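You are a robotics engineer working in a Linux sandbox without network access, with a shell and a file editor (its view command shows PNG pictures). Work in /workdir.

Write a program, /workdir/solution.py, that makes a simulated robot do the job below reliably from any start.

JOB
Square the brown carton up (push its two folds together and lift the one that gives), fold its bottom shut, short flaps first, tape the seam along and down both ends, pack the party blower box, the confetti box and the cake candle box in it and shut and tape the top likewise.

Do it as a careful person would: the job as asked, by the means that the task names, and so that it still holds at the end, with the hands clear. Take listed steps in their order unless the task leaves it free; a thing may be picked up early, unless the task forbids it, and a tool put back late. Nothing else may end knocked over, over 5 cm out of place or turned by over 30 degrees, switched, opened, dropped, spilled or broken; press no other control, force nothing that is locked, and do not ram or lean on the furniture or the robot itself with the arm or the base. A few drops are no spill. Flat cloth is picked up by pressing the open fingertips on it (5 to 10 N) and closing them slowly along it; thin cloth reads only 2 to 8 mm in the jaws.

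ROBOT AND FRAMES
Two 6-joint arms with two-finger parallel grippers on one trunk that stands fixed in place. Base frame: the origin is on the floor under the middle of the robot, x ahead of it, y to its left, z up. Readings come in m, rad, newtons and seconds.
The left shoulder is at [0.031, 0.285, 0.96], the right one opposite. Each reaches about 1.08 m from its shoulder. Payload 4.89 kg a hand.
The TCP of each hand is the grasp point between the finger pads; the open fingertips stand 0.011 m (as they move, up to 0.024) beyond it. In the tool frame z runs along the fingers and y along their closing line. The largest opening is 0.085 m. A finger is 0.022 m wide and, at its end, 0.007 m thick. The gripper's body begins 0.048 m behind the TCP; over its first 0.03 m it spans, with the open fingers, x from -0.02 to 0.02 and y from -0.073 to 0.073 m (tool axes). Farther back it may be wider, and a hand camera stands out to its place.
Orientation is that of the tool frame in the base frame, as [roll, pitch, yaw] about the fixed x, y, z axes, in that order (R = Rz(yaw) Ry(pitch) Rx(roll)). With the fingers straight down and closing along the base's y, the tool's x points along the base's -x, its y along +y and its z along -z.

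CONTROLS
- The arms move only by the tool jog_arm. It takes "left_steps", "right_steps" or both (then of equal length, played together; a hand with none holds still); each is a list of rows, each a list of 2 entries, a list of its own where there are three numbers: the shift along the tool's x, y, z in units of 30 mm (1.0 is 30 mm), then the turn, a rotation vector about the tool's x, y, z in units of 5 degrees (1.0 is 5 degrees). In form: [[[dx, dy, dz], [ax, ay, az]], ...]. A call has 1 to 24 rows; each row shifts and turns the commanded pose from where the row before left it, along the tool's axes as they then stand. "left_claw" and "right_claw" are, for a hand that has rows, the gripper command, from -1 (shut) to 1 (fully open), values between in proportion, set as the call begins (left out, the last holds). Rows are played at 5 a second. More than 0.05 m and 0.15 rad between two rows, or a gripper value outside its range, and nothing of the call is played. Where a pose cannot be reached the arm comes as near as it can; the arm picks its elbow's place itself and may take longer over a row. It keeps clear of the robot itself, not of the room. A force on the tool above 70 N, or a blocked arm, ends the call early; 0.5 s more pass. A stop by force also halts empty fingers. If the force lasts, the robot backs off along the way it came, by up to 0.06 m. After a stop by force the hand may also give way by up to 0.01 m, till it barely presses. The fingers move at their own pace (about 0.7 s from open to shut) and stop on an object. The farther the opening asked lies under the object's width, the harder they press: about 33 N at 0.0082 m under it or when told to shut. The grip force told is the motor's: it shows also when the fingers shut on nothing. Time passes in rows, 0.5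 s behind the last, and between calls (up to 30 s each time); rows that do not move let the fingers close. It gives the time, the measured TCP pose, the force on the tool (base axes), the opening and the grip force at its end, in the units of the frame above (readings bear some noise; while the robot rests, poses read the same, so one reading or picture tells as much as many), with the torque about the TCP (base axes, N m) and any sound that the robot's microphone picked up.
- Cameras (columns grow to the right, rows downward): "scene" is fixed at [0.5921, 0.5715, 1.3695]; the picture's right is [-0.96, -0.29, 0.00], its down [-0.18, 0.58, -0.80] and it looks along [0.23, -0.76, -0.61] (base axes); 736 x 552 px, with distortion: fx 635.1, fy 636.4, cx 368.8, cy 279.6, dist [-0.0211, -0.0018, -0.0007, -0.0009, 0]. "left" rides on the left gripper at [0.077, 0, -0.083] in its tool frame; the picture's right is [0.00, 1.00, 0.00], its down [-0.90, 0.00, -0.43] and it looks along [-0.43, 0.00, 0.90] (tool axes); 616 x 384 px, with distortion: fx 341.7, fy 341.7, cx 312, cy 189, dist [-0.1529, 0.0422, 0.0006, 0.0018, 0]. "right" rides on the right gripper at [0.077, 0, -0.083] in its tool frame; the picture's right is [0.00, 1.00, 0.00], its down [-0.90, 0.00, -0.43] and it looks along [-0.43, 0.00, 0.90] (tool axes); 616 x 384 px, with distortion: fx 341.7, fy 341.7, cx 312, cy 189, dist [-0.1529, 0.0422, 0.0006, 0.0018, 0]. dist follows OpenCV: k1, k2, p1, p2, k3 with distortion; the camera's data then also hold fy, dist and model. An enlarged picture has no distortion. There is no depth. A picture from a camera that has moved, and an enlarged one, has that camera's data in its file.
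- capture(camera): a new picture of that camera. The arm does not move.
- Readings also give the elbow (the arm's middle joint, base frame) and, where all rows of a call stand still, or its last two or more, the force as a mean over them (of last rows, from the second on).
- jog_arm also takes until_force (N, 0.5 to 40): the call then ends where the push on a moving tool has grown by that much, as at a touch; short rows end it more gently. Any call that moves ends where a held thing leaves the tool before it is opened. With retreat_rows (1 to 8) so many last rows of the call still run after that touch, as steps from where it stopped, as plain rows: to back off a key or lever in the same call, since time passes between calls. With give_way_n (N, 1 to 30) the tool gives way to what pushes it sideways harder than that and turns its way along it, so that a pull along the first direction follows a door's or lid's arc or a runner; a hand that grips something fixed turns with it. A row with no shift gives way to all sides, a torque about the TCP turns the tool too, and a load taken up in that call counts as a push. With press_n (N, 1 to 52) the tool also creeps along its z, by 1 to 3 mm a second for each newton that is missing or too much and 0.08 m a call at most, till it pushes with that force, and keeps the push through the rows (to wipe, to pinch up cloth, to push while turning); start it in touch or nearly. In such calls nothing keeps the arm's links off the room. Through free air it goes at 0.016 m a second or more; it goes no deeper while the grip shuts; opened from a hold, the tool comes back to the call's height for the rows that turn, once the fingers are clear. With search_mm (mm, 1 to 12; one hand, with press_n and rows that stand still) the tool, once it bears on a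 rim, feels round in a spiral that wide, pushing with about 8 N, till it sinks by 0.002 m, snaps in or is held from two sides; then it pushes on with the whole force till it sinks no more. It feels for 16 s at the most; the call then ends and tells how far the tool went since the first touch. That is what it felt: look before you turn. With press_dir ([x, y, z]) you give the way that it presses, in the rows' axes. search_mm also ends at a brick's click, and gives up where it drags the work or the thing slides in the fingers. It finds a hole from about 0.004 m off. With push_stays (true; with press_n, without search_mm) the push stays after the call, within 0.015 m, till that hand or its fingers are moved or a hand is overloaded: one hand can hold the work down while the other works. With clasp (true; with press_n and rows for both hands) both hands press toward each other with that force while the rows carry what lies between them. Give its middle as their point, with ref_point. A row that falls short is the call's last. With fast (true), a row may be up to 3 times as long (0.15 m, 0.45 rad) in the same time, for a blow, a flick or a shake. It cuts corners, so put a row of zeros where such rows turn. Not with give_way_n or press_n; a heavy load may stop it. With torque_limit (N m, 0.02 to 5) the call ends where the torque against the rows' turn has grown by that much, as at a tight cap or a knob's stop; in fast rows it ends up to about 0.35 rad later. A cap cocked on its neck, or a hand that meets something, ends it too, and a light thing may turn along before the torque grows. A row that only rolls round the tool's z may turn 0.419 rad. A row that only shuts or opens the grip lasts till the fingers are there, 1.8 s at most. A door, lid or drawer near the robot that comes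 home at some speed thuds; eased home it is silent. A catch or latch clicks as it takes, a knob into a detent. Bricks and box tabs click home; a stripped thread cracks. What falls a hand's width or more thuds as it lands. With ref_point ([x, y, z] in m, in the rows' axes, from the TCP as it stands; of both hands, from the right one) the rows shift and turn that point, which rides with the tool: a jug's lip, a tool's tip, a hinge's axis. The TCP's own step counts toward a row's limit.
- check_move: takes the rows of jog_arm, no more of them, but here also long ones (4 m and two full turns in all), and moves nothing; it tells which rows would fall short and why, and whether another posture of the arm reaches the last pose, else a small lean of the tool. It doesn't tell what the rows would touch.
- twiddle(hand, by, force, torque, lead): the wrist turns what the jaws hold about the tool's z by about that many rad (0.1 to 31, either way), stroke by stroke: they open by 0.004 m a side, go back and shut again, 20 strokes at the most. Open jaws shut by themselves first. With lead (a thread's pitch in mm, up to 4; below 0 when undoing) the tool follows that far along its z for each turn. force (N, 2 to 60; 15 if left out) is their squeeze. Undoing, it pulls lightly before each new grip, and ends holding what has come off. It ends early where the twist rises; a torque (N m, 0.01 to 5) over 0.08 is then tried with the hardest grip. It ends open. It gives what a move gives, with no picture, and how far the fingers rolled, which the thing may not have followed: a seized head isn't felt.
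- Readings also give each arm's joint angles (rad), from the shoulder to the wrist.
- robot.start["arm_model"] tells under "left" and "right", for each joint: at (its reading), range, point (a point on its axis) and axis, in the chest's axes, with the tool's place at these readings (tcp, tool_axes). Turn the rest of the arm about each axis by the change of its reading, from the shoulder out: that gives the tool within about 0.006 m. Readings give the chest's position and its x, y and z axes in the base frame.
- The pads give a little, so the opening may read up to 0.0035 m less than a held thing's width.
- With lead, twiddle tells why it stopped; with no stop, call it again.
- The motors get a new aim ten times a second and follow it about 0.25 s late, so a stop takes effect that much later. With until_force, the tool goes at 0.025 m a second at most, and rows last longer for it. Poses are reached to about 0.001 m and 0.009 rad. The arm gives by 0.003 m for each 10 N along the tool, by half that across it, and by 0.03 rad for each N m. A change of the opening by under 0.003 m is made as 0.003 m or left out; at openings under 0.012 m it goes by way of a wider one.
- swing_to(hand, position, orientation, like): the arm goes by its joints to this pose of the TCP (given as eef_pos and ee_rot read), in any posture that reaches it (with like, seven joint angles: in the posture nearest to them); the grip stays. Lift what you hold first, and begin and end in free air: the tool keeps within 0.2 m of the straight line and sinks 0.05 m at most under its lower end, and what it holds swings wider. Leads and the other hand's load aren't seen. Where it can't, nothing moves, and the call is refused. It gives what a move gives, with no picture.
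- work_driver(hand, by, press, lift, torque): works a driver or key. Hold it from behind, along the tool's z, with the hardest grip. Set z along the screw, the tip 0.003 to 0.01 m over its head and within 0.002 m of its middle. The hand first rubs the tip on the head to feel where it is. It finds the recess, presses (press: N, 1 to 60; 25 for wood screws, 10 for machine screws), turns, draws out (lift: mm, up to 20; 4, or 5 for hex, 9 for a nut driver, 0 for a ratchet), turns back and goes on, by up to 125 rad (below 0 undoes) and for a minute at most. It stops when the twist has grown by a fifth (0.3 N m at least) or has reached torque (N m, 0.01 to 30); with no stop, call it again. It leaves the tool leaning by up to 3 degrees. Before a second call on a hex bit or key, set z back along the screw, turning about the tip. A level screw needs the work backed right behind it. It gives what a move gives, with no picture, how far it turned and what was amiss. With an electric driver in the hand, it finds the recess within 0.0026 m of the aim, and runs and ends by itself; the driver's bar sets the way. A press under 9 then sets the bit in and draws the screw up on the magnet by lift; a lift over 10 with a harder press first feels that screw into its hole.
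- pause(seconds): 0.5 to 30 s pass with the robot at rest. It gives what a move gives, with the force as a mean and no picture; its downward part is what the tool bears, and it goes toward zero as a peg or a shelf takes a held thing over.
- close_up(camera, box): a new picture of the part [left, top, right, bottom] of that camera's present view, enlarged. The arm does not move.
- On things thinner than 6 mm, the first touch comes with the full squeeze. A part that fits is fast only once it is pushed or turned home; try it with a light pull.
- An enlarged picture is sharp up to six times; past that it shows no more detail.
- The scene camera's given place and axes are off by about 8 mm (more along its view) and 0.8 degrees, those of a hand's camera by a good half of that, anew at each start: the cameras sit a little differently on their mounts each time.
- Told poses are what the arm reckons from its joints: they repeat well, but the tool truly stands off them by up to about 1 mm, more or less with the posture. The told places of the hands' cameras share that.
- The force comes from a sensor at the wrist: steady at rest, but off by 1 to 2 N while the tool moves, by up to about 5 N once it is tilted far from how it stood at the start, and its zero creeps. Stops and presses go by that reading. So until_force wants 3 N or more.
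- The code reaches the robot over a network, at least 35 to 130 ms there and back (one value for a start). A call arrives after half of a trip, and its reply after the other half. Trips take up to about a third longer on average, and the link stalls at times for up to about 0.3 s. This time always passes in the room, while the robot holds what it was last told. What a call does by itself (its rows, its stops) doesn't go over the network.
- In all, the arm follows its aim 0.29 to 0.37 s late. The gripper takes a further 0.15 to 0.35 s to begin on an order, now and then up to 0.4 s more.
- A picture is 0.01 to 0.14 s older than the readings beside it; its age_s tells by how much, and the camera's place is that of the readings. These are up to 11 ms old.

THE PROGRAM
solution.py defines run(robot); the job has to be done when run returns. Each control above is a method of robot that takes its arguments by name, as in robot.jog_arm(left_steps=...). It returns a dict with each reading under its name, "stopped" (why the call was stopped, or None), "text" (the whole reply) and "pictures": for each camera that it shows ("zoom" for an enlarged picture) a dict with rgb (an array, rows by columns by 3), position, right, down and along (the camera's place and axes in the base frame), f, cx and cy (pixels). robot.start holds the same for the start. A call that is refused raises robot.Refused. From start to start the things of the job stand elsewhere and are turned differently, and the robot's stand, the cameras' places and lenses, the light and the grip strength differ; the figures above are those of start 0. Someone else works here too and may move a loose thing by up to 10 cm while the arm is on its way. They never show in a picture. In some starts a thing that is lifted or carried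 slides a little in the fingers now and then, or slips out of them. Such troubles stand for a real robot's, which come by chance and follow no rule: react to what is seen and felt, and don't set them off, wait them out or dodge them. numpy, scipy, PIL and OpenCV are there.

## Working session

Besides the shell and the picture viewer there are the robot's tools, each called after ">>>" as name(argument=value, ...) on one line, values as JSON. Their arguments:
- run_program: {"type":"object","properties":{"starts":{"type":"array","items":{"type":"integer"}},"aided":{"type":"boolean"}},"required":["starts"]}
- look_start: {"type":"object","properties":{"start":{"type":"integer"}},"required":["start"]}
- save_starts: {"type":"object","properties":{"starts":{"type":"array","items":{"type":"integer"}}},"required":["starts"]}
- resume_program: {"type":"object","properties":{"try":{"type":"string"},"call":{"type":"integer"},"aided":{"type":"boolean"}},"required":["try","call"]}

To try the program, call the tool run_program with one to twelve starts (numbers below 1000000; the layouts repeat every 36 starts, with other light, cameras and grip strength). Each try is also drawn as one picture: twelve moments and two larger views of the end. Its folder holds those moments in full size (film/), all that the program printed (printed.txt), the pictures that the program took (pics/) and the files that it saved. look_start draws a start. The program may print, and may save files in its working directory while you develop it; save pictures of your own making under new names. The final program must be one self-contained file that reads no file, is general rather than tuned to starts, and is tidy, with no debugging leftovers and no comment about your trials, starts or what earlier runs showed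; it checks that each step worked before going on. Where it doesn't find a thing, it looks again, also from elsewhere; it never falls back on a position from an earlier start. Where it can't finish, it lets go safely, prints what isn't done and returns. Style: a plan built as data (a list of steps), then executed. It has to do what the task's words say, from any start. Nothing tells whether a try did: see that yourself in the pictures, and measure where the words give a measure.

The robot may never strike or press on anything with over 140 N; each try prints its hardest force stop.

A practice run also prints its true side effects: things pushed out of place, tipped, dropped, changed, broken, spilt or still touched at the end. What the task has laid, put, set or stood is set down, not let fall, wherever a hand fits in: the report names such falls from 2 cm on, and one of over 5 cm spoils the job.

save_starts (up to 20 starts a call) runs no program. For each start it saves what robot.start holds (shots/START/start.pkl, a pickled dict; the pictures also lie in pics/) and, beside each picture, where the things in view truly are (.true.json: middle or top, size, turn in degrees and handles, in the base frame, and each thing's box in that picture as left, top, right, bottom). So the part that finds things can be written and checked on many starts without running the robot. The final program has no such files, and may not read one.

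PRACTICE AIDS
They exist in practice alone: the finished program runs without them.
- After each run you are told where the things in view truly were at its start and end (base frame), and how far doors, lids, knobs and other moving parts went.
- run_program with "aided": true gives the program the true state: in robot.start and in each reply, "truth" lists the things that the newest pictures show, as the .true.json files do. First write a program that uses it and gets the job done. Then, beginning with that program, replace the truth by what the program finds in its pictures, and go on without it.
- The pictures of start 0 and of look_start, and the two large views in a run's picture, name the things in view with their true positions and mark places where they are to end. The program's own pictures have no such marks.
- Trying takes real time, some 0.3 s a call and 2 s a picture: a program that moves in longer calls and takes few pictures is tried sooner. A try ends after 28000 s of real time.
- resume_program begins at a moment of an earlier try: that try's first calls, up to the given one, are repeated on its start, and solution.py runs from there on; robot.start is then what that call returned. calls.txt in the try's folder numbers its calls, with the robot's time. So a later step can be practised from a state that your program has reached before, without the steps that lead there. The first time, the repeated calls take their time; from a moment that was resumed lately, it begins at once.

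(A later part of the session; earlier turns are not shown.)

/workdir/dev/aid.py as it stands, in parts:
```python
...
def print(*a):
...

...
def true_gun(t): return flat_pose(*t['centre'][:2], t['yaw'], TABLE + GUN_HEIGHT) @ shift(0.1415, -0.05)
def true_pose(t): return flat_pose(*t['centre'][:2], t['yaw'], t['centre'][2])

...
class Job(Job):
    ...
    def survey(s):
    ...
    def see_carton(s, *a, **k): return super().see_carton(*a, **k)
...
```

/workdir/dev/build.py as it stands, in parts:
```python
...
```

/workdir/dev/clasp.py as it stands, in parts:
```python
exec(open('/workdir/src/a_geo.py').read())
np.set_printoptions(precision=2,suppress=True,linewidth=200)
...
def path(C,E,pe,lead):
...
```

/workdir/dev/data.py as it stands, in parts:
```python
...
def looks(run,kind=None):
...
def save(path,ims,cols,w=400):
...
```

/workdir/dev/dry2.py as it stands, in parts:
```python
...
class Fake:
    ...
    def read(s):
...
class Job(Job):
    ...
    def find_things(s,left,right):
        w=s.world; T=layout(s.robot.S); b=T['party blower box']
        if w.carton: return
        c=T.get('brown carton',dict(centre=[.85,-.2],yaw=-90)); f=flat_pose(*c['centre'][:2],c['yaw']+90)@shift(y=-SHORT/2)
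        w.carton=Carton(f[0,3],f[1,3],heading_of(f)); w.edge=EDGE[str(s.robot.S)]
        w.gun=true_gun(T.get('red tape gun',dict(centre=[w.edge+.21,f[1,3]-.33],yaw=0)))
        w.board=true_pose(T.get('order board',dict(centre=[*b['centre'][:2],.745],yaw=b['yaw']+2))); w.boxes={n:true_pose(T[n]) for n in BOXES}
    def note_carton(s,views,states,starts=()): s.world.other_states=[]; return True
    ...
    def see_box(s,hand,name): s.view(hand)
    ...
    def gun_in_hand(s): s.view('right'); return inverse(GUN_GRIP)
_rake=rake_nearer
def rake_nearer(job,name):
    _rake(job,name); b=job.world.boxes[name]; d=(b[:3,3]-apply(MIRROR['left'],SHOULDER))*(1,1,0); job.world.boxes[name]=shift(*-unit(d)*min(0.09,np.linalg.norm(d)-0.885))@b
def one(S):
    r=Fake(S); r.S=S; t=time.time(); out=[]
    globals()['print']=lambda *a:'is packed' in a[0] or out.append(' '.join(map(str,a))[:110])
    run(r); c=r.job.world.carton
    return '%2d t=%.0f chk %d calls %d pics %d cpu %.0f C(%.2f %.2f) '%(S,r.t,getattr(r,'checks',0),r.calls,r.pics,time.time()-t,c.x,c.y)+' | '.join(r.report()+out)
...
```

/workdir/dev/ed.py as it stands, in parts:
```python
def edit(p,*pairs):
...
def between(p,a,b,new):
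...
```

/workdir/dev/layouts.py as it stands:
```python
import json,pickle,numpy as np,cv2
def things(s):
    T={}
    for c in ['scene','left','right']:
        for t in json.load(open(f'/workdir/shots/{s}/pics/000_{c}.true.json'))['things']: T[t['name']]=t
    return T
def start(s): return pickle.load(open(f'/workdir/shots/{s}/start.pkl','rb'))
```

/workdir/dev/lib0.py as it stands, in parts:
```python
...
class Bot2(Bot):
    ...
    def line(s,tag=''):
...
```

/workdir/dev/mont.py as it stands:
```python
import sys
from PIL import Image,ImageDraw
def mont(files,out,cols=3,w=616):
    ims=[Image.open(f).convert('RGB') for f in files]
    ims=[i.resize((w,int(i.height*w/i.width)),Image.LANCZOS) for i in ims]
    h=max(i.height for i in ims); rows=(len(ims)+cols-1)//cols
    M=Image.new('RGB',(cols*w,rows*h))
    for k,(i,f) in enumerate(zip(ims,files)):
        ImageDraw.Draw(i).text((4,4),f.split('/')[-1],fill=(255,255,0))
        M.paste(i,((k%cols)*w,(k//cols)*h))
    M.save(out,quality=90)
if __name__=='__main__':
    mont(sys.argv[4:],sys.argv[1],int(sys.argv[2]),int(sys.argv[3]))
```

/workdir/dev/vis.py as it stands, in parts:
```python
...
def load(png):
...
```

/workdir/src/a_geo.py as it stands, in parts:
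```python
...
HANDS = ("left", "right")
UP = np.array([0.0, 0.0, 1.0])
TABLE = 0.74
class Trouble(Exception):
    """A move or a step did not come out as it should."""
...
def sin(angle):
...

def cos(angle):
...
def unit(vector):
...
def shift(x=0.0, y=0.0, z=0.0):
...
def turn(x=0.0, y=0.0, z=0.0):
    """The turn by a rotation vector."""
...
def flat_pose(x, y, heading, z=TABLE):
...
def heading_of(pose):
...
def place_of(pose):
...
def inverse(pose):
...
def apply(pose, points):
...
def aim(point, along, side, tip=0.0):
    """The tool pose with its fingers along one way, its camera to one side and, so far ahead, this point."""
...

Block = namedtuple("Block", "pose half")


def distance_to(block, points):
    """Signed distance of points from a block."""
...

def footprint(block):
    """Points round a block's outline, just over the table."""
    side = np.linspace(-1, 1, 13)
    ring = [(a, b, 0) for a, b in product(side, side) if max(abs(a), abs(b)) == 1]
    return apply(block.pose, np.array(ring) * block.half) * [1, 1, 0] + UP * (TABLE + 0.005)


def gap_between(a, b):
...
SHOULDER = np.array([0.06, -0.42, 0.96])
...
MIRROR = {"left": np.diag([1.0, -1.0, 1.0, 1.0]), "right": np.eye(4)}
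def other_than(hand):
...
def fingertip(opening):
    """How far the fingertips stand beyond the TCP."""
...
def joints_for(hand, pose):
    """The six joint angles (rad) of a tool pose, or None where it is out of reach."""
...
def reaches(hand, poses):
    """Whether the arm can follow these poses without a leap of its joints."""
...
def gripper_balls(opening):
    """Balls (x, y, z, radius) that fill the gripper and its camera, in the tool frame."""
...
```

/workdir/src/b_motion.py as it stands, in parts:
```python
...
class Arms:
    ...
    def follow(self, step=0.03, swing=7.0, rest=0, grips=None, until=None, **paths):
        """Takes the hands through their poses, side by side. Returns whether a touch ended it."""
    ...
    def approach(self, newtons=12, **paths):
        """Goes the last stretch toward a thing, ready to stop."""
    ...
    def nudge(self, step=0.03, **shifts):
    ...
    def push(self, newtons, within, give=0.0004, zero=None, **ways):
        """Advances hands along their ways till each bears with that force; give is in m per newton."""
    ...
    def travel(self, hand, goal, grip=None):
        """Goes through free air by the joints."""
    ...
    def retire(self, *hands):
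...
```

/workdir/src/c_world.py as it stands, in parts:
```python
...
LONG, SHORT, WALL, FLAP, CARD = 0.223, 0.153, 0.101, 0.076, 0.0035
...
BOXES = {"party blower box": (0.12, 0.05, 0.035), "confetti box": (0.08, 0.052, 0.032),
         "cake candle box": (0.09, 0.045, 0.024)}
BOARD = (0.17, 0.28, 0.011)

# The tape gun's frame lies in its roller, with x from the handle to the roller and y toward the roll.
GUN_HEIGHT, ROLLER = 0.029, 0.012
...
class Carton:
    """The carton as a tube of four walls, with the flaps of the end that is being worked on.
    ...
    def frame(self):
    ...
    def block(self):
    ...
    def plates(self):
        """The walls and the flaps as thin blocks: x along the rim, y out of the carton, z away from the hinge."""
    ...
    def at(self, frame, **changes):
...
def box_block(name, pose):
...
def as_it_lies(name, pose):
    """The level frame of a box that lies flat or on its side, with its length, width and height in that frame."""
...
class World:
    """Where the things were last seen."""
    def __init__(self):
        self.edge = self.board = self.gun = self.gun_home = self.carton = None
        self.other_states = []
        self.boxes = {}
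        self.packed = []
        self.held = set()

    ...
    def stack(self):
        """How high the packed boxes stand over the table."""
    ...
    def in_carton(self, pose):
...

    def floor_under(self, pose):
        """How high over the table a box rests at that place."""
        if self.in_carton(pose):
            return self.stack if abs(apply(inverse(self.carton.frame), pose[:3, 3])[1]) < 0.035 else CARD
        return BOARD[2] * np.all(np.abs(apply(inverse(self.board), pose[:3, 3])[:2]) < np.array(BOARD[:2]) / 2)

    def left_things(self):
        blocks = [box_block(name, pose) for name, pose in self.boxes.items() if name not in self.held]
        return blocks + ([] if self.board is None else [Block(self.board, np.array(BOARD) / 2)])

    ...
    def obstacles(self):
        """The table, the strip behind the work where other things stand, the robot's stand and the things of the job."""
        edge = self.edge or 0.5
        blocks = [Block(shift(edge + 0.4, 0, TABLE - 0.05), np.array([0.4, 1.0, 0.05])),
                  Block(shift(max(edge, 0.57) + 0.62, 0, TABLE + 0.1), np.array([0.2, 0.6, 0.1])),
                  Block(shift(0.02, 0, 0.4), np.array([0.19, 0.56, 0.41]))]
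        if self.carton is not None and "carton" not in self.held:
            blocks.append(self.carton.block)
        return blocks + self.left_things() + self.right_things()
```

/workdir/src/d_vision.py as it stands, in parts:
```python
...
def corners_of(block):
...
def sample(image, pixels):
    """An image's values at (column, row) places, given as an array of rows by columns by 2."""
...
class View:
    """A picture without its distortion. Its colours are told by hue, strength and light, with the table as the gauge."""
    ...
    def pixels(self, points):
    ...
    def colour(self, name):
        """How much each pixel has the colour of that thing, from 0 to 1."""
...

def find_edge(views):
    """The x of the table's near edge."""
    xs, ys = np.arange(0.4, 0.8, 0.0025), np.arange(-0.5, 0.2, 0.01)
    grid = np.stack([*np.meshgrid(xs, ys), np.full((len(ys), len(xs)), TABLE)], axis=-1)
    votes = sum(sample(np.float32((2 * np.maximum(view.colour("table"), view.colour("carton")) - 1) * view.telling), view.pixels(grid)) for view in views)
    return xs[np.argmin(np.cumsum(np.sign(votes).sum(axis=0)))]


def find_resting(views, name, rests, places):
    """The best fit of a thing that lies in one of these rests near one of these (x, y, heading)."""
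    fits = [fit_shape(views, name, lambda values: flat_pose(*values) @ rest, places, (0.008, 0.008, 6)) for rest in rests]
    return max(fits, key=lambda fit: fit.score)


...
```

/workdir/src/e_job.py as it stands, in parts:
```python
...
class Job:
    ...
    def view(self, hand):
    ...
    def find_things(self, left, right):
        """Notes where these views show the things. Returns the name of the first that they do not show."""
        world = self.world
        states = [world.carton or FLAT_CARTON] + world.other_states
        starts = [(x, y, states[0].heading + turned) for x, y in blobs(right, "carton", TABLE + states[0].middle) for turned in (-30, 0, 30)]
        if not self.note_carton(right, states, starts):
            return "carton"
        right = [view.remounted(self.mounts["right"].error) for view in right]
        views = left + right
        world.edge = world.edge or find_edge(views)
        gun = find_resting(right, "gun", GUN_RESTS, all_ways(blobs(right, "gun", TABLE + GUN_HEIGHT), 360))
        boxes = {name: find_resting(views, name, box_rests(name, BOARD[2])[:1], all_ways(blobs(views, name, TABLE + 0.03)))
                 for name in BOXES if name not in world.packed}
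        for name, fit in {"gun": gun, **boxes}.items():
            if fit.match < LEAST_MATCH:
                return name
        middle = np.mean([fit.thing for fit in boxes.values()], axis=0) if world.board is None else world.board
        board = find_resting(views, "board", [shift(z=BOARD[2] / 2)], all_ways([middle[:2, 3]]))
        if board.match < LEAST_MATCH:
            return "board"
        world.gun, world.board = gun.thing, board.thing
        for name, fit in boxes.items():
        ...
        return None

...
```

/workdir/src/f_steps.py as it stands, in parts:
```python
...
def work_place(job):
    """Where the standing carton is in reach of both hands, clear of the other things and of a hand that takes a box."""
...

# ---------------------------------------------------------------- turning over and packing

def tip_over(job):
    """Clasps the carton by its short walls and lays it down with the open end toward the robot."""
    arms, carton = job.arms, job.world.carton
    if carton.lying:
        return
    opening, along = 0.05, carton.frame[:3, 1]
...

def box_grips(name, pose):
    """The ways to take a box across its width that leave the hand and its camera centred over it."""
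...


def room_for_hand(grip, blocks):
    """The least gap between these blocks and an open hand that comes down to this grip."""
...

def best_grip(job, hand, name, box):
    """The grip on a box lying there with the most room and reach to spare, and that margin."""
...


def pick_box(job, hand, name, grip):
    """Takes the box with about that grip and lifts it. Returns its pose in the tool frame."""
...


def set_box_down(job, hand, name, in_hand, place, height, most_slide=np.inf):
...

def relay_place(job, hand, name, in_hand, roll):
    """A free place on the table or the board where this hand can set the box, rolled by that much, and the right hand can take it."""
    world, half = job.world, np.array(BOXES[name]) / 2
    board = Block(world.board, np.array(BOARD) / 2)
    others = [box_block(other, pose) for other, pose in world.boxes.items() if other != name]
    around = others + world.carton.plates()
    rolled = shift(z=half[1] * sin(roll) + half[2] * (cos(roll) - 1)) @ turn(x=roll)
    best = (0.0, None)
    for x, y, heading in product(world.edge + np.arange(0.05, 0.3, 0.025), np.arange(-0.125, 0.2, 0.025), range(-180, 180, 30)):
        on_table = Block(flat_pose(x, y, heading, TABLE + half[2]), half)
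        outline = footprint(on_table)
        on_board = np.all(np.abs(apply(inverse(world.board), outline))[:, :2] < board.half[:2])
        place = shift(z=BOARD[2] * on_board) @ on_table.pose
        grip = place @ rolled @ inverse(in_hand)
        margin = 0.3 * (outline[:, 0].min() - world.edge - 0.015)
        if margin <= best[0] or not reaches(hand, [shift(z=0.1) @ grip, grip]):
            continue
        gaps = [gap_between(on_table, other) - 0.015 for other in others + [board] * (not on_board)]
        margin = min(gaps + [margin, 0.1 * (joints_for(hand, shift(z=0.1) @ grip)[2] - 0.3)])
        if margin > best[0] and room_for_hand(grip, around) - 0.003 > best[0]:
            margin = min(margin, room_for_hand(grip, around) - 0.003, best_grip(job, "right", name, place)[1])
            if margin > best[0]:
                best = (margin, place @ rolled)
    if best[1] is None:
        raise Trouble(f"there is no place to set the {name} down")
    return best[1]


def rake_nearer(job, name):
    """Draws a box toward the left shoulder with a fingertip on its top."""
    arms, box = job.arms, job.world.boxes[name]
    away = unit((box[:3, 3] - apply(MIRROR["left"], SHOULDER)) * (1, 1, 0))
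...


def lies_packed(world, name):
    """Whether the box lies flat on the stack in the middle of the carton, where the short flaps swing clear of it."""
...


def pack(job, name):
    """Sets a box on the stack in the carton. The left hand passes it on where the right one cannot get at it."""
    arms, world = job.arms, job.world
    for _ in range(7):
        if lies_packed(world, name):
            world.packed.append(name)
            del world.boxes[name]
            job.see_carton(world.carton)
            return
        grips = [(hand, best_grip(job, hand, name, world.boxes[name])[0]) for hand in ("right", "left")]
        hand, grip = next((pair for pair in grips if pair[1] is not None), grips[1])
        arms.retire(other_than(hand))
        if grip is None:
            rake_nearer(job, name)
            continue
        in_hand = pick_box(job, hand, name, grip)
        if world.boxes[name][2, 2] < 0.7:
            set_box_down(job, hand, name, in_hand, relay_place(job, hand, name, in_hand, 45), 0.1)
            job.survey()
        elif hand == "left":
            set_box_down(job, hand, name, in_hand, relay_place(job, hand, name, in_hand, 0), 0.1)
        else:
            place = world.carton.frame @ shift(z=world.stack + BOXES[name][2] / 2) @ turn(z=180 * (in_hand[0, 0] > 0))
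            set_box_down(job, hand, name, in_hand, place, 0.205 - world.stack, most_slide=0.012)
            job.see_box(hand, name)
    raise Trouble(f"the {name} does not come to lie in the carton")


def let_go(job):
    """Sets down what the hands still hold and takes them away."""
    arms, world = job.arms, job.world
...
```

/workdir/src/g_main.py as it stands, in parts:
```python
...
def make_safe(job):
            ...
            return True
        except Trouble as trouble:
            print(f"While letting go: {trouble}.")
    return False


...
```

View /workdir/runs/051_start132/film.png

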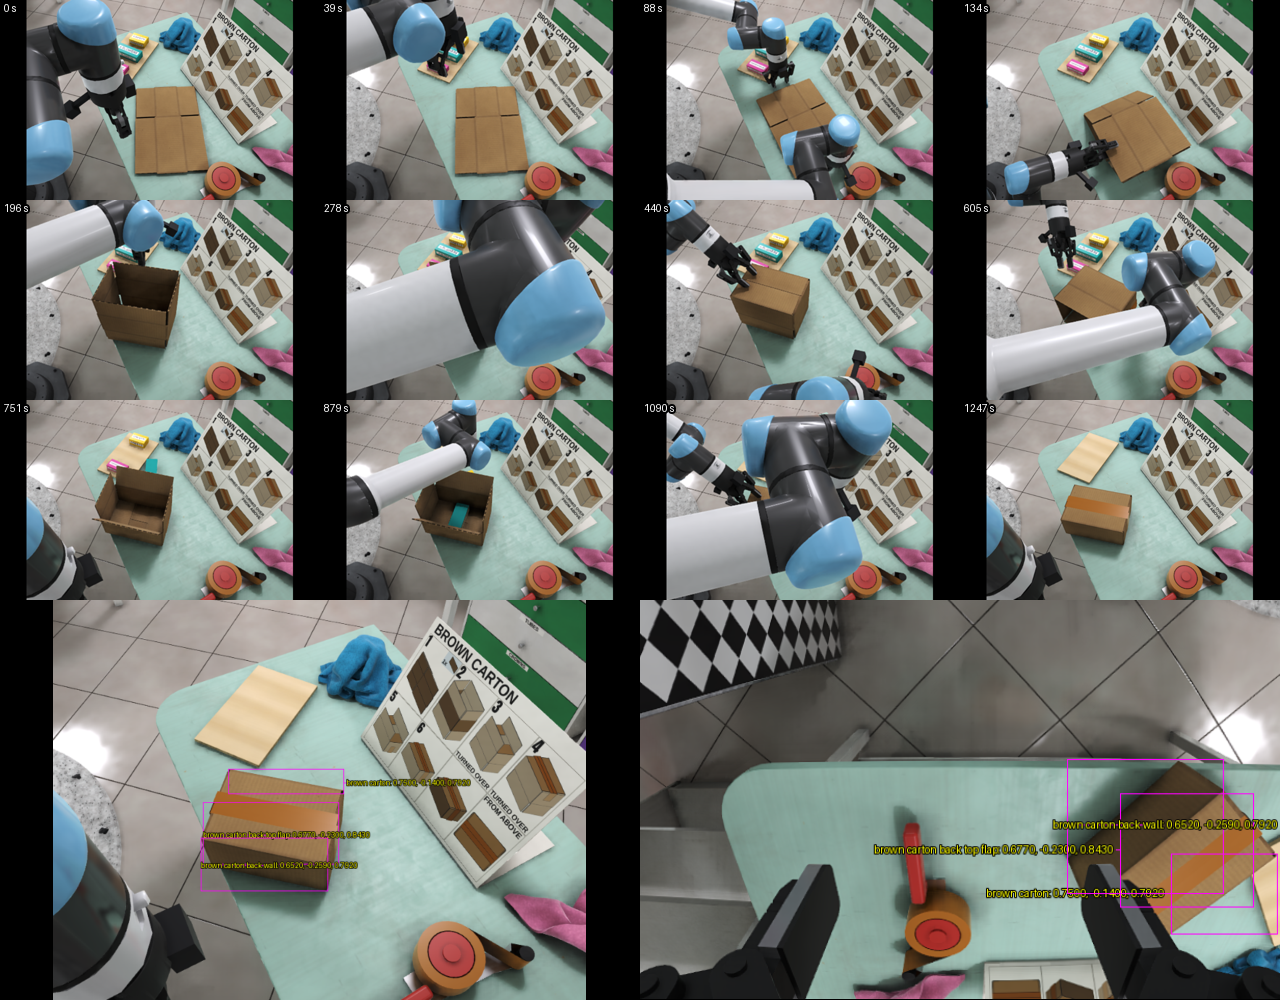

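```bash
cd /workdir; export OMP_NUM_THREADS=1; cat > dev/plan_view.py <<'E'
"""top view of a world"""
def top_view(world, extra=(), scale=900):
    im=np.full((int(0.5*scale),int(0.8*scale),3),255,np.uint8)
    px=lambda p:(int((0.35-p[1])*scale),int((1.05-p[0])*scale))
    def draw(b,c,t=1):
        P=np.array([px(p) for p in corners_of(b)],np.int32); cv2.polylines(im,[cv2.convexHull(P)],True,c,t)
    cv2.line(im,px((world.edge,1)),px((world.edge,-1)),(0,0,0))
    for p in world.carton.plates(): draw(p,(150,90,0))
    draw(Block(world.board,np.array(BOARD)/2),(200,170,0))
    for n,b in world.boxes.items(): draw(box_block(n,b),(0,0,255))
    for h in HANDS: cv2.circle(im,px(apply(MIRROR[h],SHOULDER)),int(0.885*scale),(180,180,180))
    for b,c in extra: draw(b,c,2)
    return im
def world_from(path):
    d=pickle.load(open(path,'rb')); w=World(); vars(w).update(d['world']); w.carton=Carton(**d['world']['carton']); w.other_states=[]; return w
E
cat > /tmp/a.py <<'E'
exec(open('/workdir/dev/data.py').read()); exec(open('/workdir/dev/plan_view.py').read())
from types import SimpleNamespace
w=world_from('/workdir/runs/051_start95/state226.pkl'); job=SimpleNamespace(world=w); name='party blower box'
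print(w.edge,place_of(w.board))
half=np.array(BOXES[name])/2; board=Block(w.board,np.array(BOARD)/2); others=[box_block(o,p) for o,p in w.boxes.items() if o!=name]; around=others+w.carton.plates()
res=[]
for gi,g in enumerate(box_grips(name,w.boxes[name])):
    print(gi,reaches('left',[shift(z=.1)@g,g]),room_for_hand(g,around))
in_hand=inverse(best_grip(job,'left',name,w.boxes[name])[0])@w.boxes[name]
t=time.time()
for x,y,h in product(w.edge+np.arange(0.03,0.2,0.0125),np.arange(-0.1,0.2,0.0125),range(-180,180,15)):
    on=Block(flat_pose(x,y,h,TABLE+half[2]),half); o=footprint(on); ob=np.all(np.abs(apply(inverse(w.board),o))[:,:2]<board.half[:2])
    e=o[:,0].min()-w.edge
    if e<0: continue
    gap=min(gap_between(on,b) for b in others+[board]*(not ob))
    if gap<0.003: continue
    place=shift(z=BOARD[2]*ob)@on.pose; grip=place@inverse(in_hand)
    if not reaches('left',[shift(z=.1)@grip,grip]): continue
    res.append((x,y,h,e,gap,room_for_hand(grip,around),best_grip(job,'right',name,place)[1],ob))
res=np.array(res); print(len(res),time.time()-t)
sc=np.minimum.reduce([res[:,3],res[:,4],res[:,5],res[:,6]]); 
print(res[np.argsort(-sc)[:12]])
b=res[np.argmax(sc)]
save('/workdir/v/a.png',[top_view(w,[(Block(flat_pose(*b[:3]),half),(255,0,0))])],1,720)
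E
python3 /tmp/a.py
```

```text
0.6275000000000002 (np.float64(0.8459563016733239), np.float64(0.10318778629371474), np.float64(127.37499999999999))
0 True 0.017819619419763684
1 True 0.02016070497355813
2 True 0.01878061827512225
3 True 0.019138754778836524
4 False 0.019380342326061367
5 True 0.018410195180434116
1051 8.133677244186401
[[  0.708   0.2    45.      0.02    0.043   0.062   0.012   0.   ]
 [  0.708   0.2    90.      0.055   0.013   0.079   0.012   0.   ]
 [  0.708   0.2    60.      0.028   0.03    0.062   0.012   0.   ]
 [  0.708   0.2    75.      0.04    0.02    0.069   0.012   0.   ]
 [  0.708   0.2     0.      0.02    0.02    0.086   0.012   0.   ]
 [  0.708   0.2    15.      0.016   0.03    0.075   0.012   0.   ]
 [  0.708   0.2   -15.      0.016   0.013   0.098   0.012   0.   ]
 [  0.708   0.2   120.      0.028   0.013   0.097   0.012   0.   ]
 [  0.67    0.175  90.      0.017   0.016   0.069   0.012   0.   ]
 [  0.67    0.187 -90.      0.017   0.026   0.107   0.012   0.   ]
 [  0.67    0.187  90.      0.017   0.026   0.08    0.012   0.   ]
 [  0.67    0.2   -90.      0.017   0.036   0.113   0.012   0.   ]]
```

View /workdir/v/a.png

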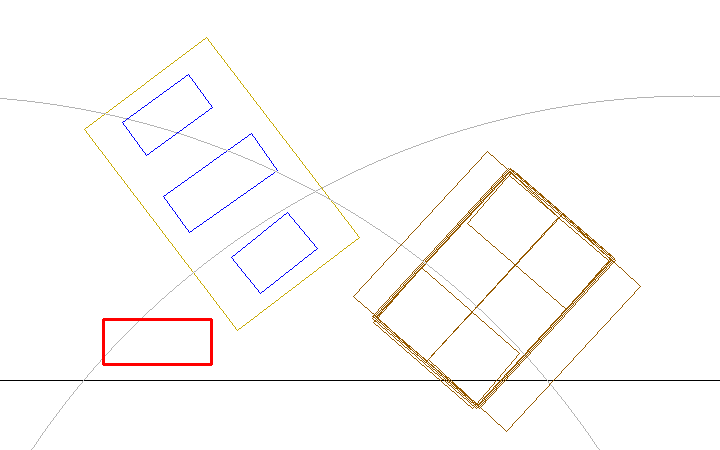

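```bash
cd /workdir; export OMP_NUM_THREADS=1; cat dev/ed.py; cat > /tmp/e.py <<'E'
import sys; sys.path.insert(0,'/workdir/dev')
from ed import *
between('src/d_vision.py','def find_edge(views):','def find_resting','''def find_table(views):
    """The x of the table's near edge and the y of its left end."""
    xs, ys = np.arange(0.4, 0.8, 0.0025), np.arange(-0.5, 0.4, 0.005)
    grid = np.stack([*np.meshgrid(xs, ys), np.full((len(ys), len(xs)), TABLE)], axis=-1)
    maps = [np.float32((2 * np.maximum(view.colour("table"), view.colour("carton")) - 1) * view.telling) for view in views]
    votes = np.sign(sum(sample(image, view.pixels(grid)) for view, image in zip(views, maps)))
    edge = np.argmin(np.cumsum(votes[ys < 0.2].sum(axis=0)))
    return xs[edge], ys[np.argmax(np.cumsum(np.percentile(votes[:, edge:edge + 28], 70, axis=1)))]


''')
edit('src/e_job.py',('        world.edge = world.edge or find_edge(views)\n','        if world.edge is None:\n            world.edge, world.left_end = find_table(views)\n'))
edit('src/c_world.py',('self.edge = self.board =','self.edge = self.left_end = self.board ='),
('''        if self.carton is not None and "carton" not in self.held:
            blocks.append(self.carton.block)
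''','''        if self.carton is not None and "carton" not in self.held:
            blocks += [state.block for state in (self.carton, *self.other_states)]
'''))
E
python3 /tmp/e.py; cat > /tmp/a.py <<'E'
exec(open('/workdir/dev/data.py').read())
ims=[]
for run in sorted(glob.glob('/workdir/runs/05[01]_*')):
    d=next(looks(run,('survey',))); V=[View(p) for p in d['pics']]; e,l=find_table(V); print(run[-12:],e,l)
    xs,ys=np.arange(0.95,0.5,-0.002),np.arange(0.5,-0.1,-0.002); g=np.stack([*np.meshgrid(xs,ys,indexing='ij'),np.full((len(xs),len(ys)),TABLE)],-1)
    im=np.uint8(sample(V[0].rgb,V[0].pixels(g))); im[int((0.95-e)/.002)]=(255,0,0); im[:,int((0.5-l)/.002)]=(255,0,0); ims.append(im)
save('/workdir/v/a.png',ims,4,280)
E
python3 /tmp/a.py
```

```text
def edit(p,*pairs):
    s=open(p).read()
    for a,b in pairs:
        assert s.count(a)==1,(p,a,s.count(a)); s=s.replace(a,b)
    open(p,'w').write(s)
def between(p,a,b,new):
    s=open(p).read(); i=s.index(a); j=s.index(b,i) if b else len(s); open(p,'w').write(s[:i]+new+s[j:])
050_start106 0.6275000000000002 0.3750000000000008
050_start132 0.5800000000000002 0.2900000000000007
050_start151 0.5800000000000002 0.23500000000000065
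050_start184 0.5825000000000002 0.33500000000000074
050_start229 0.5850000000000002 0.3950000000000008
/050_start65 0.6800000000000003 0.23500000000000065
/050_start71 0.5775000000000001 0.24000000000000066
/050_start95 0.6225000000000003 0.2950000000000007
051_start132 0.5800000000000002 0.2900000000000007
051_start229 0.5850000000000002 0.3950000000000008
/051_start65 0.6800000000000003 0.23500000000000065
/051_start95 0.6225000000000003 0.2950000000000007
```

View /workdir/v/a.png

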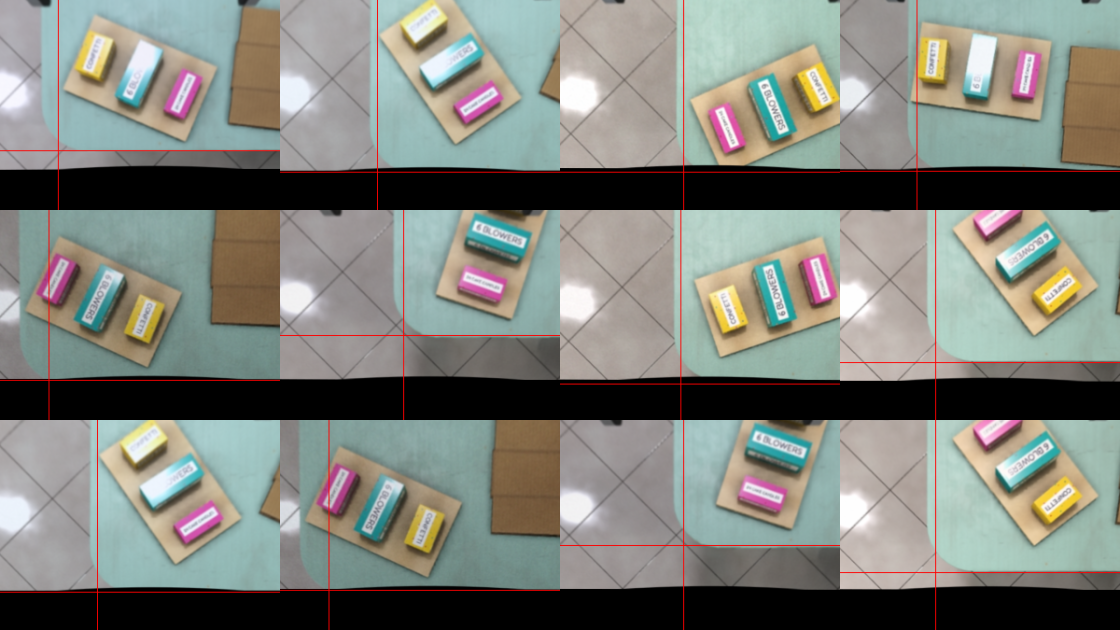

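```bash
cd /workdir; export OMP_NUM_THREADS=1; cat > /tmp/e.py <<'E'
import sys; sys.path.insert(0,'/workdir/dev')
from ed import *
edit('src/c_world.py',('''    def floor_under(self, pose):''','''    def inside_table(self, points):
        """How far these points keep from the table's near edge, its left end and the round corner between them."""
        beyond = np.maximum([self.edge + TABLE_CORNER - points[:, 0], points[:, 1] + TABLE_CORNER - self.left_end], 0)
        return TABLE_CORNER - np.hypot(*beyond).max()

    def floor_under(self, pose):'''),
('BOARD = (0.17, 0.28, 0.011)\n','BOARD = (0.17, 0.28, 0.011)\nTABLE_CORNER = 0.07\n'))
between('src/f_steps.py','def relay_place(','def rake_nearer','''def relay_place(job, hand, name, in_hand, roll):
    """A free place on the table or the board where this hand can set the box, rolled by that much, and the right hand can take it."""
    world, half = job.world, np.array(BOXES[name]) / 2
    board = Block(world.board, np.array(BOARD) / 2)
    others = [box_block(other, pose) for other, pose in world.boxes.items() if other != name]
    around = others + world.carton.plates()
    rolled = shift(z=half[1] * sin(roll) + half[2] * (cos(roll) - 1)) @ turn(x=roll)

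    def margins(box, on_board):
        """What that place has to spare, the quickest to reckon first."""
        yield 0.2 * world.inside_table(footprint(box))
        for other in others + [board] * (not on_board):
            yield gap_between(box, other) - 0.01
        grip = box.pose @ rolled @ inverse(in_hand)
        yield reach_to_spare(hand, grip)
        yield room_for_hand(grip, around) - 0.003
        yield best_grip(job, "right", name, box.pose)[1]
    most, best = 0.0, None
    for spacing, angle in ((0.025, 30), (0.012, 15)):
        for x, y, heading in product(np.arange(world.edge + 0.25, world.edge, -spacing), np.arange(-0.125, 0.25, spacing), range(0, 360, angle)):
            box = Block(flat_pose(x, y, heading, TABLE + half[2]), half)
            on_board = np.all(np.abs(apply(inverse(world.board), corners_of(box)))[:, :2] < board.half[:2])
            box = Block(shift(z=BOARD[2] * on_board) @ box.pose, half)
            if all(margin > most for margin in margins(box, on_board)):
                most, best = min(margins(box, on_board)), box.pose @ rolled
        if best is not None:
            return best
    raise Trouble(f"there is no place to set the {name} down")


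''')
between('src/f_steps.py','def best_grip(','def pick_box','''def reach_to_spare(hand, grip):
    """A margin, much like a gap, that is above 0 where the arm gets down to this grip without being stretched out."""
    way = [shift(z=0.1) @ grip, grip]
    return 0.1 * (min(joints_for(hand, pose)[2] for pose in way) - 0.3) if reaches(hand, way) else 0.0


def best_grip(job, hand, name, box):
    """The grip on a box lying there with the most room and reach to spare, and that margin."""
    around = job.world.carton.plates() + [box_block(other, pose) for other, pose in job.world.boxes.items() if other != name]
    best = (None, 0.0)
    for rank, grip in enumerate(box_grips(name, box)):
        margin = min(reach_to_spare(hand, grip), 0.012 - 0.0003 * rank)
        if margin > best[1]:
            best = max(best, (grip, min(margin, room_for_hand(grip, around) - 0.003)), key=lambda found: found[1])
    return best


''')
edit('src/a_geo.py',('''def footprint(block):
    """Points round a block's outline, just over the table."""
    side = np.linspace(-1, 1, 13)
    ring = [(a, b, 0) for a, b in product(side, side) if max(abs(a), abs(b)) == 1]
    return apply(block.pose, np.array(ring) * block.half) * [1, 1, 0] + UP * (TABLE + 0.005)
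''','''def footprint(block):
    """Points round a block's outline, just over the table."""
    return apply(block.pose, RING * block.half) * [1, 1, 0] + UP * (TABLE + 0.005)
'''),('''Block = namedtuple("Block", "pose half")
''','''Block = namedtuple("Block", "pose half")
RING = np.array([(a, b, 0) for a, b in product(np.linspace(-1, 1, 13), repeat=2) if max(abs(a), abs(b)) == 1])
'''))
edit('dev/dry2.py',("; w.boxes={n:true_pose(T[n]) for n in BOXES}","; w.boxes={n:true_pose(T[n]) for n in BOXES}; w.left_end=corners_of(Block(w.board,np.array(BOARD)/2))[:,1].max()-0.005"))
E
python3 /tmp/e.py; grep -n "def gap_between" -A3 src/a_geo.py
```

```text
115:def gap_between(a, b):
116-    return min(distance_to(a, footprint(b)).min(), distance_to(b, footprint(a)).min())
117-
118-
```

```bash
cd /workdir; export OMP_NUM_THREADS=1 OPENBLAS_NUM_THREADS=1; cat > dev/packsim.py <<'E'
exec(open('/workdir/dev/data.py').read()); exec(open('/workdir/dev/plan_view.py').read())
from types import SimpleNamespace
from layouts import things
EDGE=json.load(open('/workdir/dev/edges.json'))
def world_of(S,rng):
    w=World(); T=things(S); b=T['party blower box']; w.edge=EDGE[str(S)]+rng.normal()*.003
    c=T.get('brown carton',dict(centre=[.85,-.2],yaw=-90)); f=flat_pose(*c['centre'][:2],c['yaw']+90)@shift(y=-SHORT/2)
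    w.carton=Carton(f[0,3],f[1,3],heading_of(f),sealed=True)
    w.gun=true_gun(T.get('red tape gun',dict(centre=[w.edge+.21,f[1,3]-.33],yaw=0)))
    w.board=true_pose(T.get('order board',dict(centre=[*b['centre'][:2],.745],yaw=b['yaw']+2))); w.boxes={n:shift(*rng.normal(size=2)*.002)@true_pose(T[n]) for n in BOXES}
    w.left_end=corners_of(Block(w.board,np.array(BOARD)/2))[:,1].max()-0.005
    job=SimpleNamespace(world=w); g=work_place(job)@shift(*rng.normal(size=2)*.004)@turn(z=-2+rng.normal())
    w.carton=w.carton.at(g,corner=91.,lying=False,flaps=(rng.uniform(-36,-26),0.,rng.uniform(-32,-23),0.))
    return job
def disturb(w,name,rng):
    for _ in range(200):
        a=rng.uniform(0,360); r=rng.uniform(.03,.1); p=shift(r*cos(a),r*sin(a))@w.boxes[name]@turn(z=rng.normal()*8)
        p[2,3]=TABLE+BOXES[name][2]/2+w.floor_under(p); b=box_block(name,p)
        if w.inside_table(footprint(b))>0.01 and min(gap_between(b,o) for o in [box_block(n,q) for n,q in w.boxes.items() if n!=name]+[w.carton.block])>0.015:
            w.boxes[name]=p; return
def one(a):
    S,k=a; rng=np.random.default_rng(S*100+k); job=world_of(S,rng); w=job.world; out=[]; moved=rng.integers(3) if k else -1
    for i,name in enumerate(BOXES):
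        if i==moved: disturb(w,name,rng); out.append('*')
        for _ in range(6):
            if best_grip(job,'right',name,w.boxes[name])[0] is not None: out.append('R'); break
            g=best_grip(job,'left',name,w.boxes[name])[0]
            if g is None:
                b=w.boxes[name]; d=(b[:3,3]-apply(MIRROR['left'],SHOULDER))*(1,1,0); pull=min(0.09,np.linalg.norm(d)-0.885)
                out.append('k%.0f'%(1000*pull)); w.boxes[name]=shift(*-unit(d)*pull)@b; continue
            t=time.time()
            try: w.boxes[name]=relay_place(job,'left',name,inverse(g)@w.boxes[name],0); out.append('L%.0f(%.0fs)'%(1000*w.inside_table(footprint(box_block(name,w.boxes[name]))),time.time()-t))
            except Trouble: out.append('NOPLACE'); cv2.imwrite('/tmp/fail_%d_%d.png'%a,top_view(w)[...,::-1]); return a,out
        else: out.append('STUCK'); cv2.imwrite('/tmp/fail_%d_%d.png'%a,top_view(w,[(box_block(name,w.boxes[name]),(255,0,0))])[...,::-1]); return a,out
        del w.boxes[name]
    return a,out
if __name__=='__main__':
    from multiprocessing import Pool
    K=int(sys.argv[1]); rows={}
    with Pool(2) as P:
        for (S,k),o in P.imap(one,list(product(range(36),range(K)))): rows.setdefault(S,[]).append(' '.join(o))
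    for S,r in rows.items(): print(S,r[0],'||',' | '.join(x for x in r[1:] if 'NO' in x or 'STUCK' in x))
E
rm -f /tmp/fail_*; time python3 dev/packsim.py 8
```

```text
0 R R R || * k25 k0 k-0 k0 k-0 k0 STUCK
1 L70(1s) R L70(1s) R R || 
2 R R L70(1s) R || 
3 L70(0s) R R L70(0s) R || * k1 k0 k0 k0 k0 k0 STUCK
4 L70(0s) R L70(1s) R R || 
5 L70(0s) R L70(0s) R L70(0s) R || 
6 R R R || 
7 R R R || 
8 L70(0s) R L70(0s) R R || L70(0s) R * k66 k0 k0 k0 k0 k0 STUCK
9 R R R || 
10 R R R || 
11 R R R || 
12 L70(0s) R R L70(1s) R || 
13 L70(1s) R R L70(1s) R || 
14 R R R || 
15 L70(0s) R k78 L70(0s) R R || * k8 k0 k0 k0 k0 k0 STUCK | * k-51 k0 k0 k0 k0 k0 STUCK
16 R L70(1s) R R || 
17 L70(1s) R L70(1s) R L70(1s) R || 
18 R R R || 
19 L70(1s) R L70(1s) R R || 
20 R R R || 
21 R R R || 
22 R R L70(1s) R || R R * k11 k0 k0 k0 k0 k0 STUCK | * k24 k0 k0 k0 k0 k0 STUCK | * k23 k0 k0 k0 k0 k0 STUCK
23 L70(0s) R R L70(1s) R || 
24 L70(0s) R L70(0s) R R || 
25 R R R || 
26 R L70(1s) R R || 
27 R R L70(1s) R || 
28 R L70(1s) R R || 
29 R k90 R R || 
30 L70(0s) R L70(0s) R R || 
31 R R R || 
32 R R R || 
33 L70(1s) R L70(1s) R L70(1s) R || 
34 L70(0s) R L70(0s) R R || 
35 R R R || 
real	1m44.411s
user	3m26.957s
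sys	0m0.086s
```

```bash
cd /workdir; python3 dev/mont.py v/a.png 4 360 /tmp/fail_*.png; cat > /tmp/a.py <<'E'
exec(open('/workdir/dev/data.py').read()); exec(open('/workdir/dev/plan_view.py').read())
from types import SimpleNamespace
w=world_from('/workdir/runs/051_start95/state226.pkl'); w.left_end=.295; job=SimpleNamespace(world=w); name='party blower box'
g=best_grip(job,'left',name,w.boxes[name])[0]; p=relay_place(job,'left',name,inverse(g)@w.boxes[name],0); print(place_of(p),p[2,3],w.inside_table(footprint(box_block(name,p))),best_grip(job,'right',name,p)[1])
E
python3 /tmp/a.py
```

```text
(np.float64(0.7275), np.float64(0.22499999999999992), np.float64(180.0)) 0.7575 0.030948751620466564 0.0111
```

View /workdir/v/a.png

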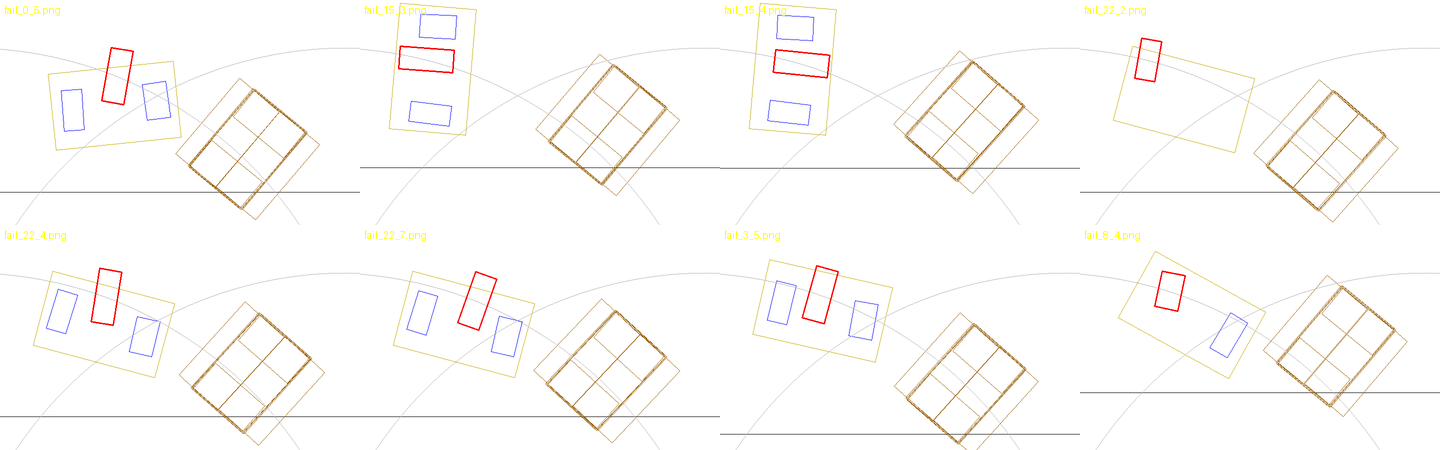

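```bash
cd /workdir; export OMP_NUM_THREADS=1 OPENBLAS_NUM_THREADS=1; cat > /tmp/e.py <<'E'
import sys; sys.path.insert(0,'/workdir/dev')
from ed import *
between('src/f_steps.py','def box_grips(','def pick_box','''def box_grips(name, pose, styles=ANY_GRIP):
    """The ways to take a box across its width."""
    box, _, width, height = as_it_lies(name, pose)
    return [box @ aim((end * ahead, 0, height / 2 - 0.016), (end * sin(lean), 0, -cos(lean)), (end, 0, 0), fingertip(width))
            for (lean, ahead), end in product(styles, (1, -1))]


def room_for_hand(grip, blocks, opening=0.08):
    """The least gap between these blocks and a hand that comes down to this grip."""
    hand = gripper_balls(opening)
    points = np.vstack([apply(shift(z=height) @ grip, hand[:, :3]) for height in (0, 0.05, 0.1)])
    return min((distance_to(block, points) - np.tile(hand[:, 3], 3)).min() for block in blocks)


def reach_to_spare(hand, grip):
    """A margin, much like a gap, that is above 0 where the arm gets down to this grip without being stretched out."""
    way = [shift(z=0.1) @ grip, grip]
    return 0.1 * (min(joints_for(hand, pose)[2] for pose in way) - 0.3) if reaches(hand, way) else 0.0


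def best_grip(world, hand, name, box, styles=ANY_GRIP):
    """The grip on a box lying there with the most room and reach to spare, and that margin."""
    around = world.carton.plates() + world.boxes_besides(name)
    best = (None, 0.0)
    for rank, grip in enumerate(box_grips(name, box, styles)):
        margin = min(reach_to_spare(hand, grip), 0.012 - 0.0003 * rank)
        if margin > best[1]:
            best = max(best, (grip, min(margin, room_for_hand(grip, around) - 0.003)), key=lambda found: found[1])
    return best


''')
edit('src/f_steps.py',('''# ---------------------------------------------------------------- turning over and packing
''','''# ---------------------------------------------------------------- turning over and packing

# Grips on a box as the hand's lean and its place along the box. Those for packing centre the hand and its camera over it.
PACKING_GRIP = ((0, -0.02), (11, 0.0), (21, 0.014))
ANY_GRIP = PACKING_GRIP + ((-12, -0.004), (-24, -0.008))

'''),
('''def relay_place(job, hand, name, in_hand, roll):''','''def relay_place(world, hand, name, in_hand, roll):'''),
('''    world, half = job.world, np.array(BOXES[name]) / 2
    board = Block(world.board, np.array(BOARD) / 2)
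    others = [box_block(other, pose) for other, pose in world.boxes.items() if other != name]
''','''    half, board, others = np.array(BOXES[name]) / 2, Block(world.board, np.array(BOARD) / 2), world.boxes_besides(name)
'''),
('best_grip(job, "right", name, box.pose)[1]','best_grip(world, "right", name, box.pose, PACKING_GRIP)[1]'))
edit('src/c_world.py',('''    def left_things(self):''','''    def boxes_besides(self, name):
        return [box_block(other, pose) for other, pose in self.boxes.items() if other != name]

    def left_things(self):'''))
between('src/f_steps.py','def rake_nearer(','def lies_packed','''def rake_way(world, name):
    """A hand, its pose with the fingertips on the box, and the pull that brings the box best toward where it can be taken."""
    box, others, plates = world.boxes[name], world.boxes_besides(name), world.carton.plates()
    top, inside, floor = box[:3, 3] + UP * as_it_lies(name, box)[3] / 2, world.in_carton(box), world.floor_under(box)
    goal = world.carton.frame[:2, 3] if inside else (world.edge + 0.13, 0.1)
    fences = others + plates[::3] + [Block(world.board, np.array(BOARD) / 2)] * (floor == 0)

    def gap(pull):
        block = box_block(name, shift(*pull) @ box)
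        return min([0.005, world.inside_table(footprint(block))] + [gap_between(block, fence) for fence in fences])

    def worth(pull):
        end = shift(*pull) @ box
        return max(best_grip(world, hand, name, end)[1] for hand in HANDS) - 0.02 * np.linalg.norm(end[:2, 3] - goal) - 0.02 * np.linalg.norm(pull)
    pulls = [far * np.array([cos(way), sin(way), 0]) for way, far in product(range(0, 360, 20), (0.02, 0.04, 0.065, 0.09))]
    pulls = [pull for pull in pulls if all(gap(share * pull) >= gap(0 * pull) - 0.001 for share in (0.3, 0.6, 1))
             and (inside or world.floor_under(shift(*pull + 0.012 * unit(pull)) @ box) == floor)]
    for pull, lean, way, hand in product(sorted(pulls, key=worth, reverse=True), (20, 0, 40), range(0, 360, 30), HANDS):
        away = np.array([cos(way), sin(way), 0])
        touch = aim(top, away * sin(lean) - UP * cos(lean), -away, fingertip(0) + 0.004)
        if all(reach_to_spare(hand, pose) > 0.01 and room_for_hand(pose, others + plates, 0.0) > 0.003 for pose in (touch, shift(*pull) @ touch)):
            return hand, touch, pull
    raise Trouble(f"no hand gets at the {name}")


def rake(job, name):
    """Draws a box along with a fingertip on its top."""
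    arms, height = job.arms, 0.1 + 0.12 * job.world.in_carton(job.world.boxes[name])
    hand, touch, pull = rake_way(job.world, name)
    arms.retire(other_than(hand))
    arms.travel(hand, shift(z=height) @ touch, grip=0)
    arms.follow(**{hand: shift(z=height - 0.05) @ touch})
    arms.approach(6, **{hand: shift(z=0.012) @ touch})
    arms.push(4, 0.03, **{hand: -UP})
    arms.nudge(step=0.008, **{hand: pull})
    arms.nudge(**{hand: height * UP})
    job.survey()


''')
between('src/f_steps.py','def pack(','def let_go(job)','''def pack(job, name):
    """Sets a box on the stack in the carton. Where the right hand cannot take it as it lies, it is first laid ready for it."""
    arms, world = job.arms, job.world
    for _ in range(8):
        if lies_packed(world, name):
            world.packed.append(name)
            del world.boxes[name]
            job.see_carton(world.carton)
            return
        grips = [(hand, styles, best_grip(world, hand, name, world.boxes[name], styles)[0])
                 for hand, styles in (("right", PACKING_GRIP), ("left", ANY_GRIP), ("right", ANY_GRIP))]
        hand, styles, grip = next((way for way in grips if way[2] is not None), grips[0])
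        if grip is None:
            rake(job, name)
            continue
        arms.retire(other_than(hand))
        in_hand = pick_box(job, hand, name, grip)
        if world.boxes[name][2, 2] < 0.7:
            set_box_down(job, hand, name, in_hand, relay_place(world, hand, name, in_hand, 45), 0.1)
            job.survey()
        elif styles == ANY_GRIP:
            set_box_down(job, hand, name, in_hand, relay_place(world, hand, name, in_hand, 0), 0.1)
        else:
            place = world.carton.frame @ shift(z=world.stack + BOXES[name][2] / 2) @ turn(z=180 * (in_hand[0, 0] > 0))
            set_box_down(job, hand, name, in_hand, place, 0.205 - world.stack, most_slide=0.012)
            job.see_box(hand, name)
    raise Trouble(f"the {name} does not come to lie in the carton")


''')
edit('src/g_main.py',('''        except Trouble as trouble:
            print(f"While''','''        except Exception as trouble:
            print(f"While'''),('''        except Trouble as trouble:
            print(f"Setback''','''        except Exception as trouble:
            print(f"Setback'''))
between('dev/dry2.py','_rake=rake_nearer','def one(S)','''_rake=rake
def rake(job,name):
    pull=rake_way(job.world,name)[2]; _rake(job,name); job.world.boxes[name]=shift(*pull)@job.world.boxes[name]
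''')
between('dev/packsim.py',"        for _ in range(6):","        else: out.append('STUCK')","""        for _ in range(6):
            if best_grip(w,'right',name,w.boxes[name],PACKING_GRIP)[0] is not None: out.append('R'); break
            hand,g=next(((h,g) for h in HANDS for g in [best_grip(w,h,name,w.boxes[name])[0]] if g is not None),(0,None))
            t=time.time()
            try:
                if g is None:
                    hand,touch,pull=rake_way(w,name); out.append('k%s%.0f(%.0fs)'%(hand[0],1000*np.linalg.norm(pull),time.time()-t)); w.boxes[name]=shift(*pull)@w.boxes[name]; continue
                w.boxes[name]=relay_place(w,hand,name,inverse(g)@w.boxes[name],0); out.append('%s%.0f'%(hand[0],1000*w.inside_table(footprint(box_block(name,w.boxes[name])))))
            except Trouble as e: out.append('NO '+str(e)[:15]); cv2.imwrite('/tmp/fail_%d_%d.png'%a,top_view(w)[...,::-1]); return a,out
""")
edit('dev/packsim.py',("if 'NO' in x or 'STUCK' in x","if 'NO' in x or 'k' in x or 'STUCK' in x"))
E
python3 /tmp/e.py; rm -f /tmp/fail_*; time python3 dev/packsim.py 8
```

```text
multiprocessing.pool.RemoteTraceback: 
"""
Traceback (most recent call last):
  File "/workdir/dev/packsim.py", line 31, in one
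    hand,touch,pull=rake_way(w,name); out.append('k%s%.0f(%.0fs)'%(hand[0],1000*np.linalg.norm(pull),time.time()-t)); w.boxes[name]=shift(*pull)@w.boxes[name]; continue
                    ~~~~~~~~^^^^^^^^
  File "solution", line 1597, in rake_way
TypeError: can't multiply sequence by non-int of type 'numpy.bool'
"""

The above exception was the direct cause of the following exception:

Traceback (most recent call last):
  File "/workdir/dev/packsim.py", line 41, in <module>
    for (S,k),o in P.imap(one,list(product(range(36),range(K)))): rows.setdefault(S,[]).append(' '.join(o))
                   ~~~~~~^^^^^^^^^^^^^^^^^^^^^^^^^^^^^^^^^^^^^^^
TypeError: can't multiply sequence by non-int of type 'numpy.bool'

real	0m5.503s
user	0m10.384s
sys	0m0.091s
```

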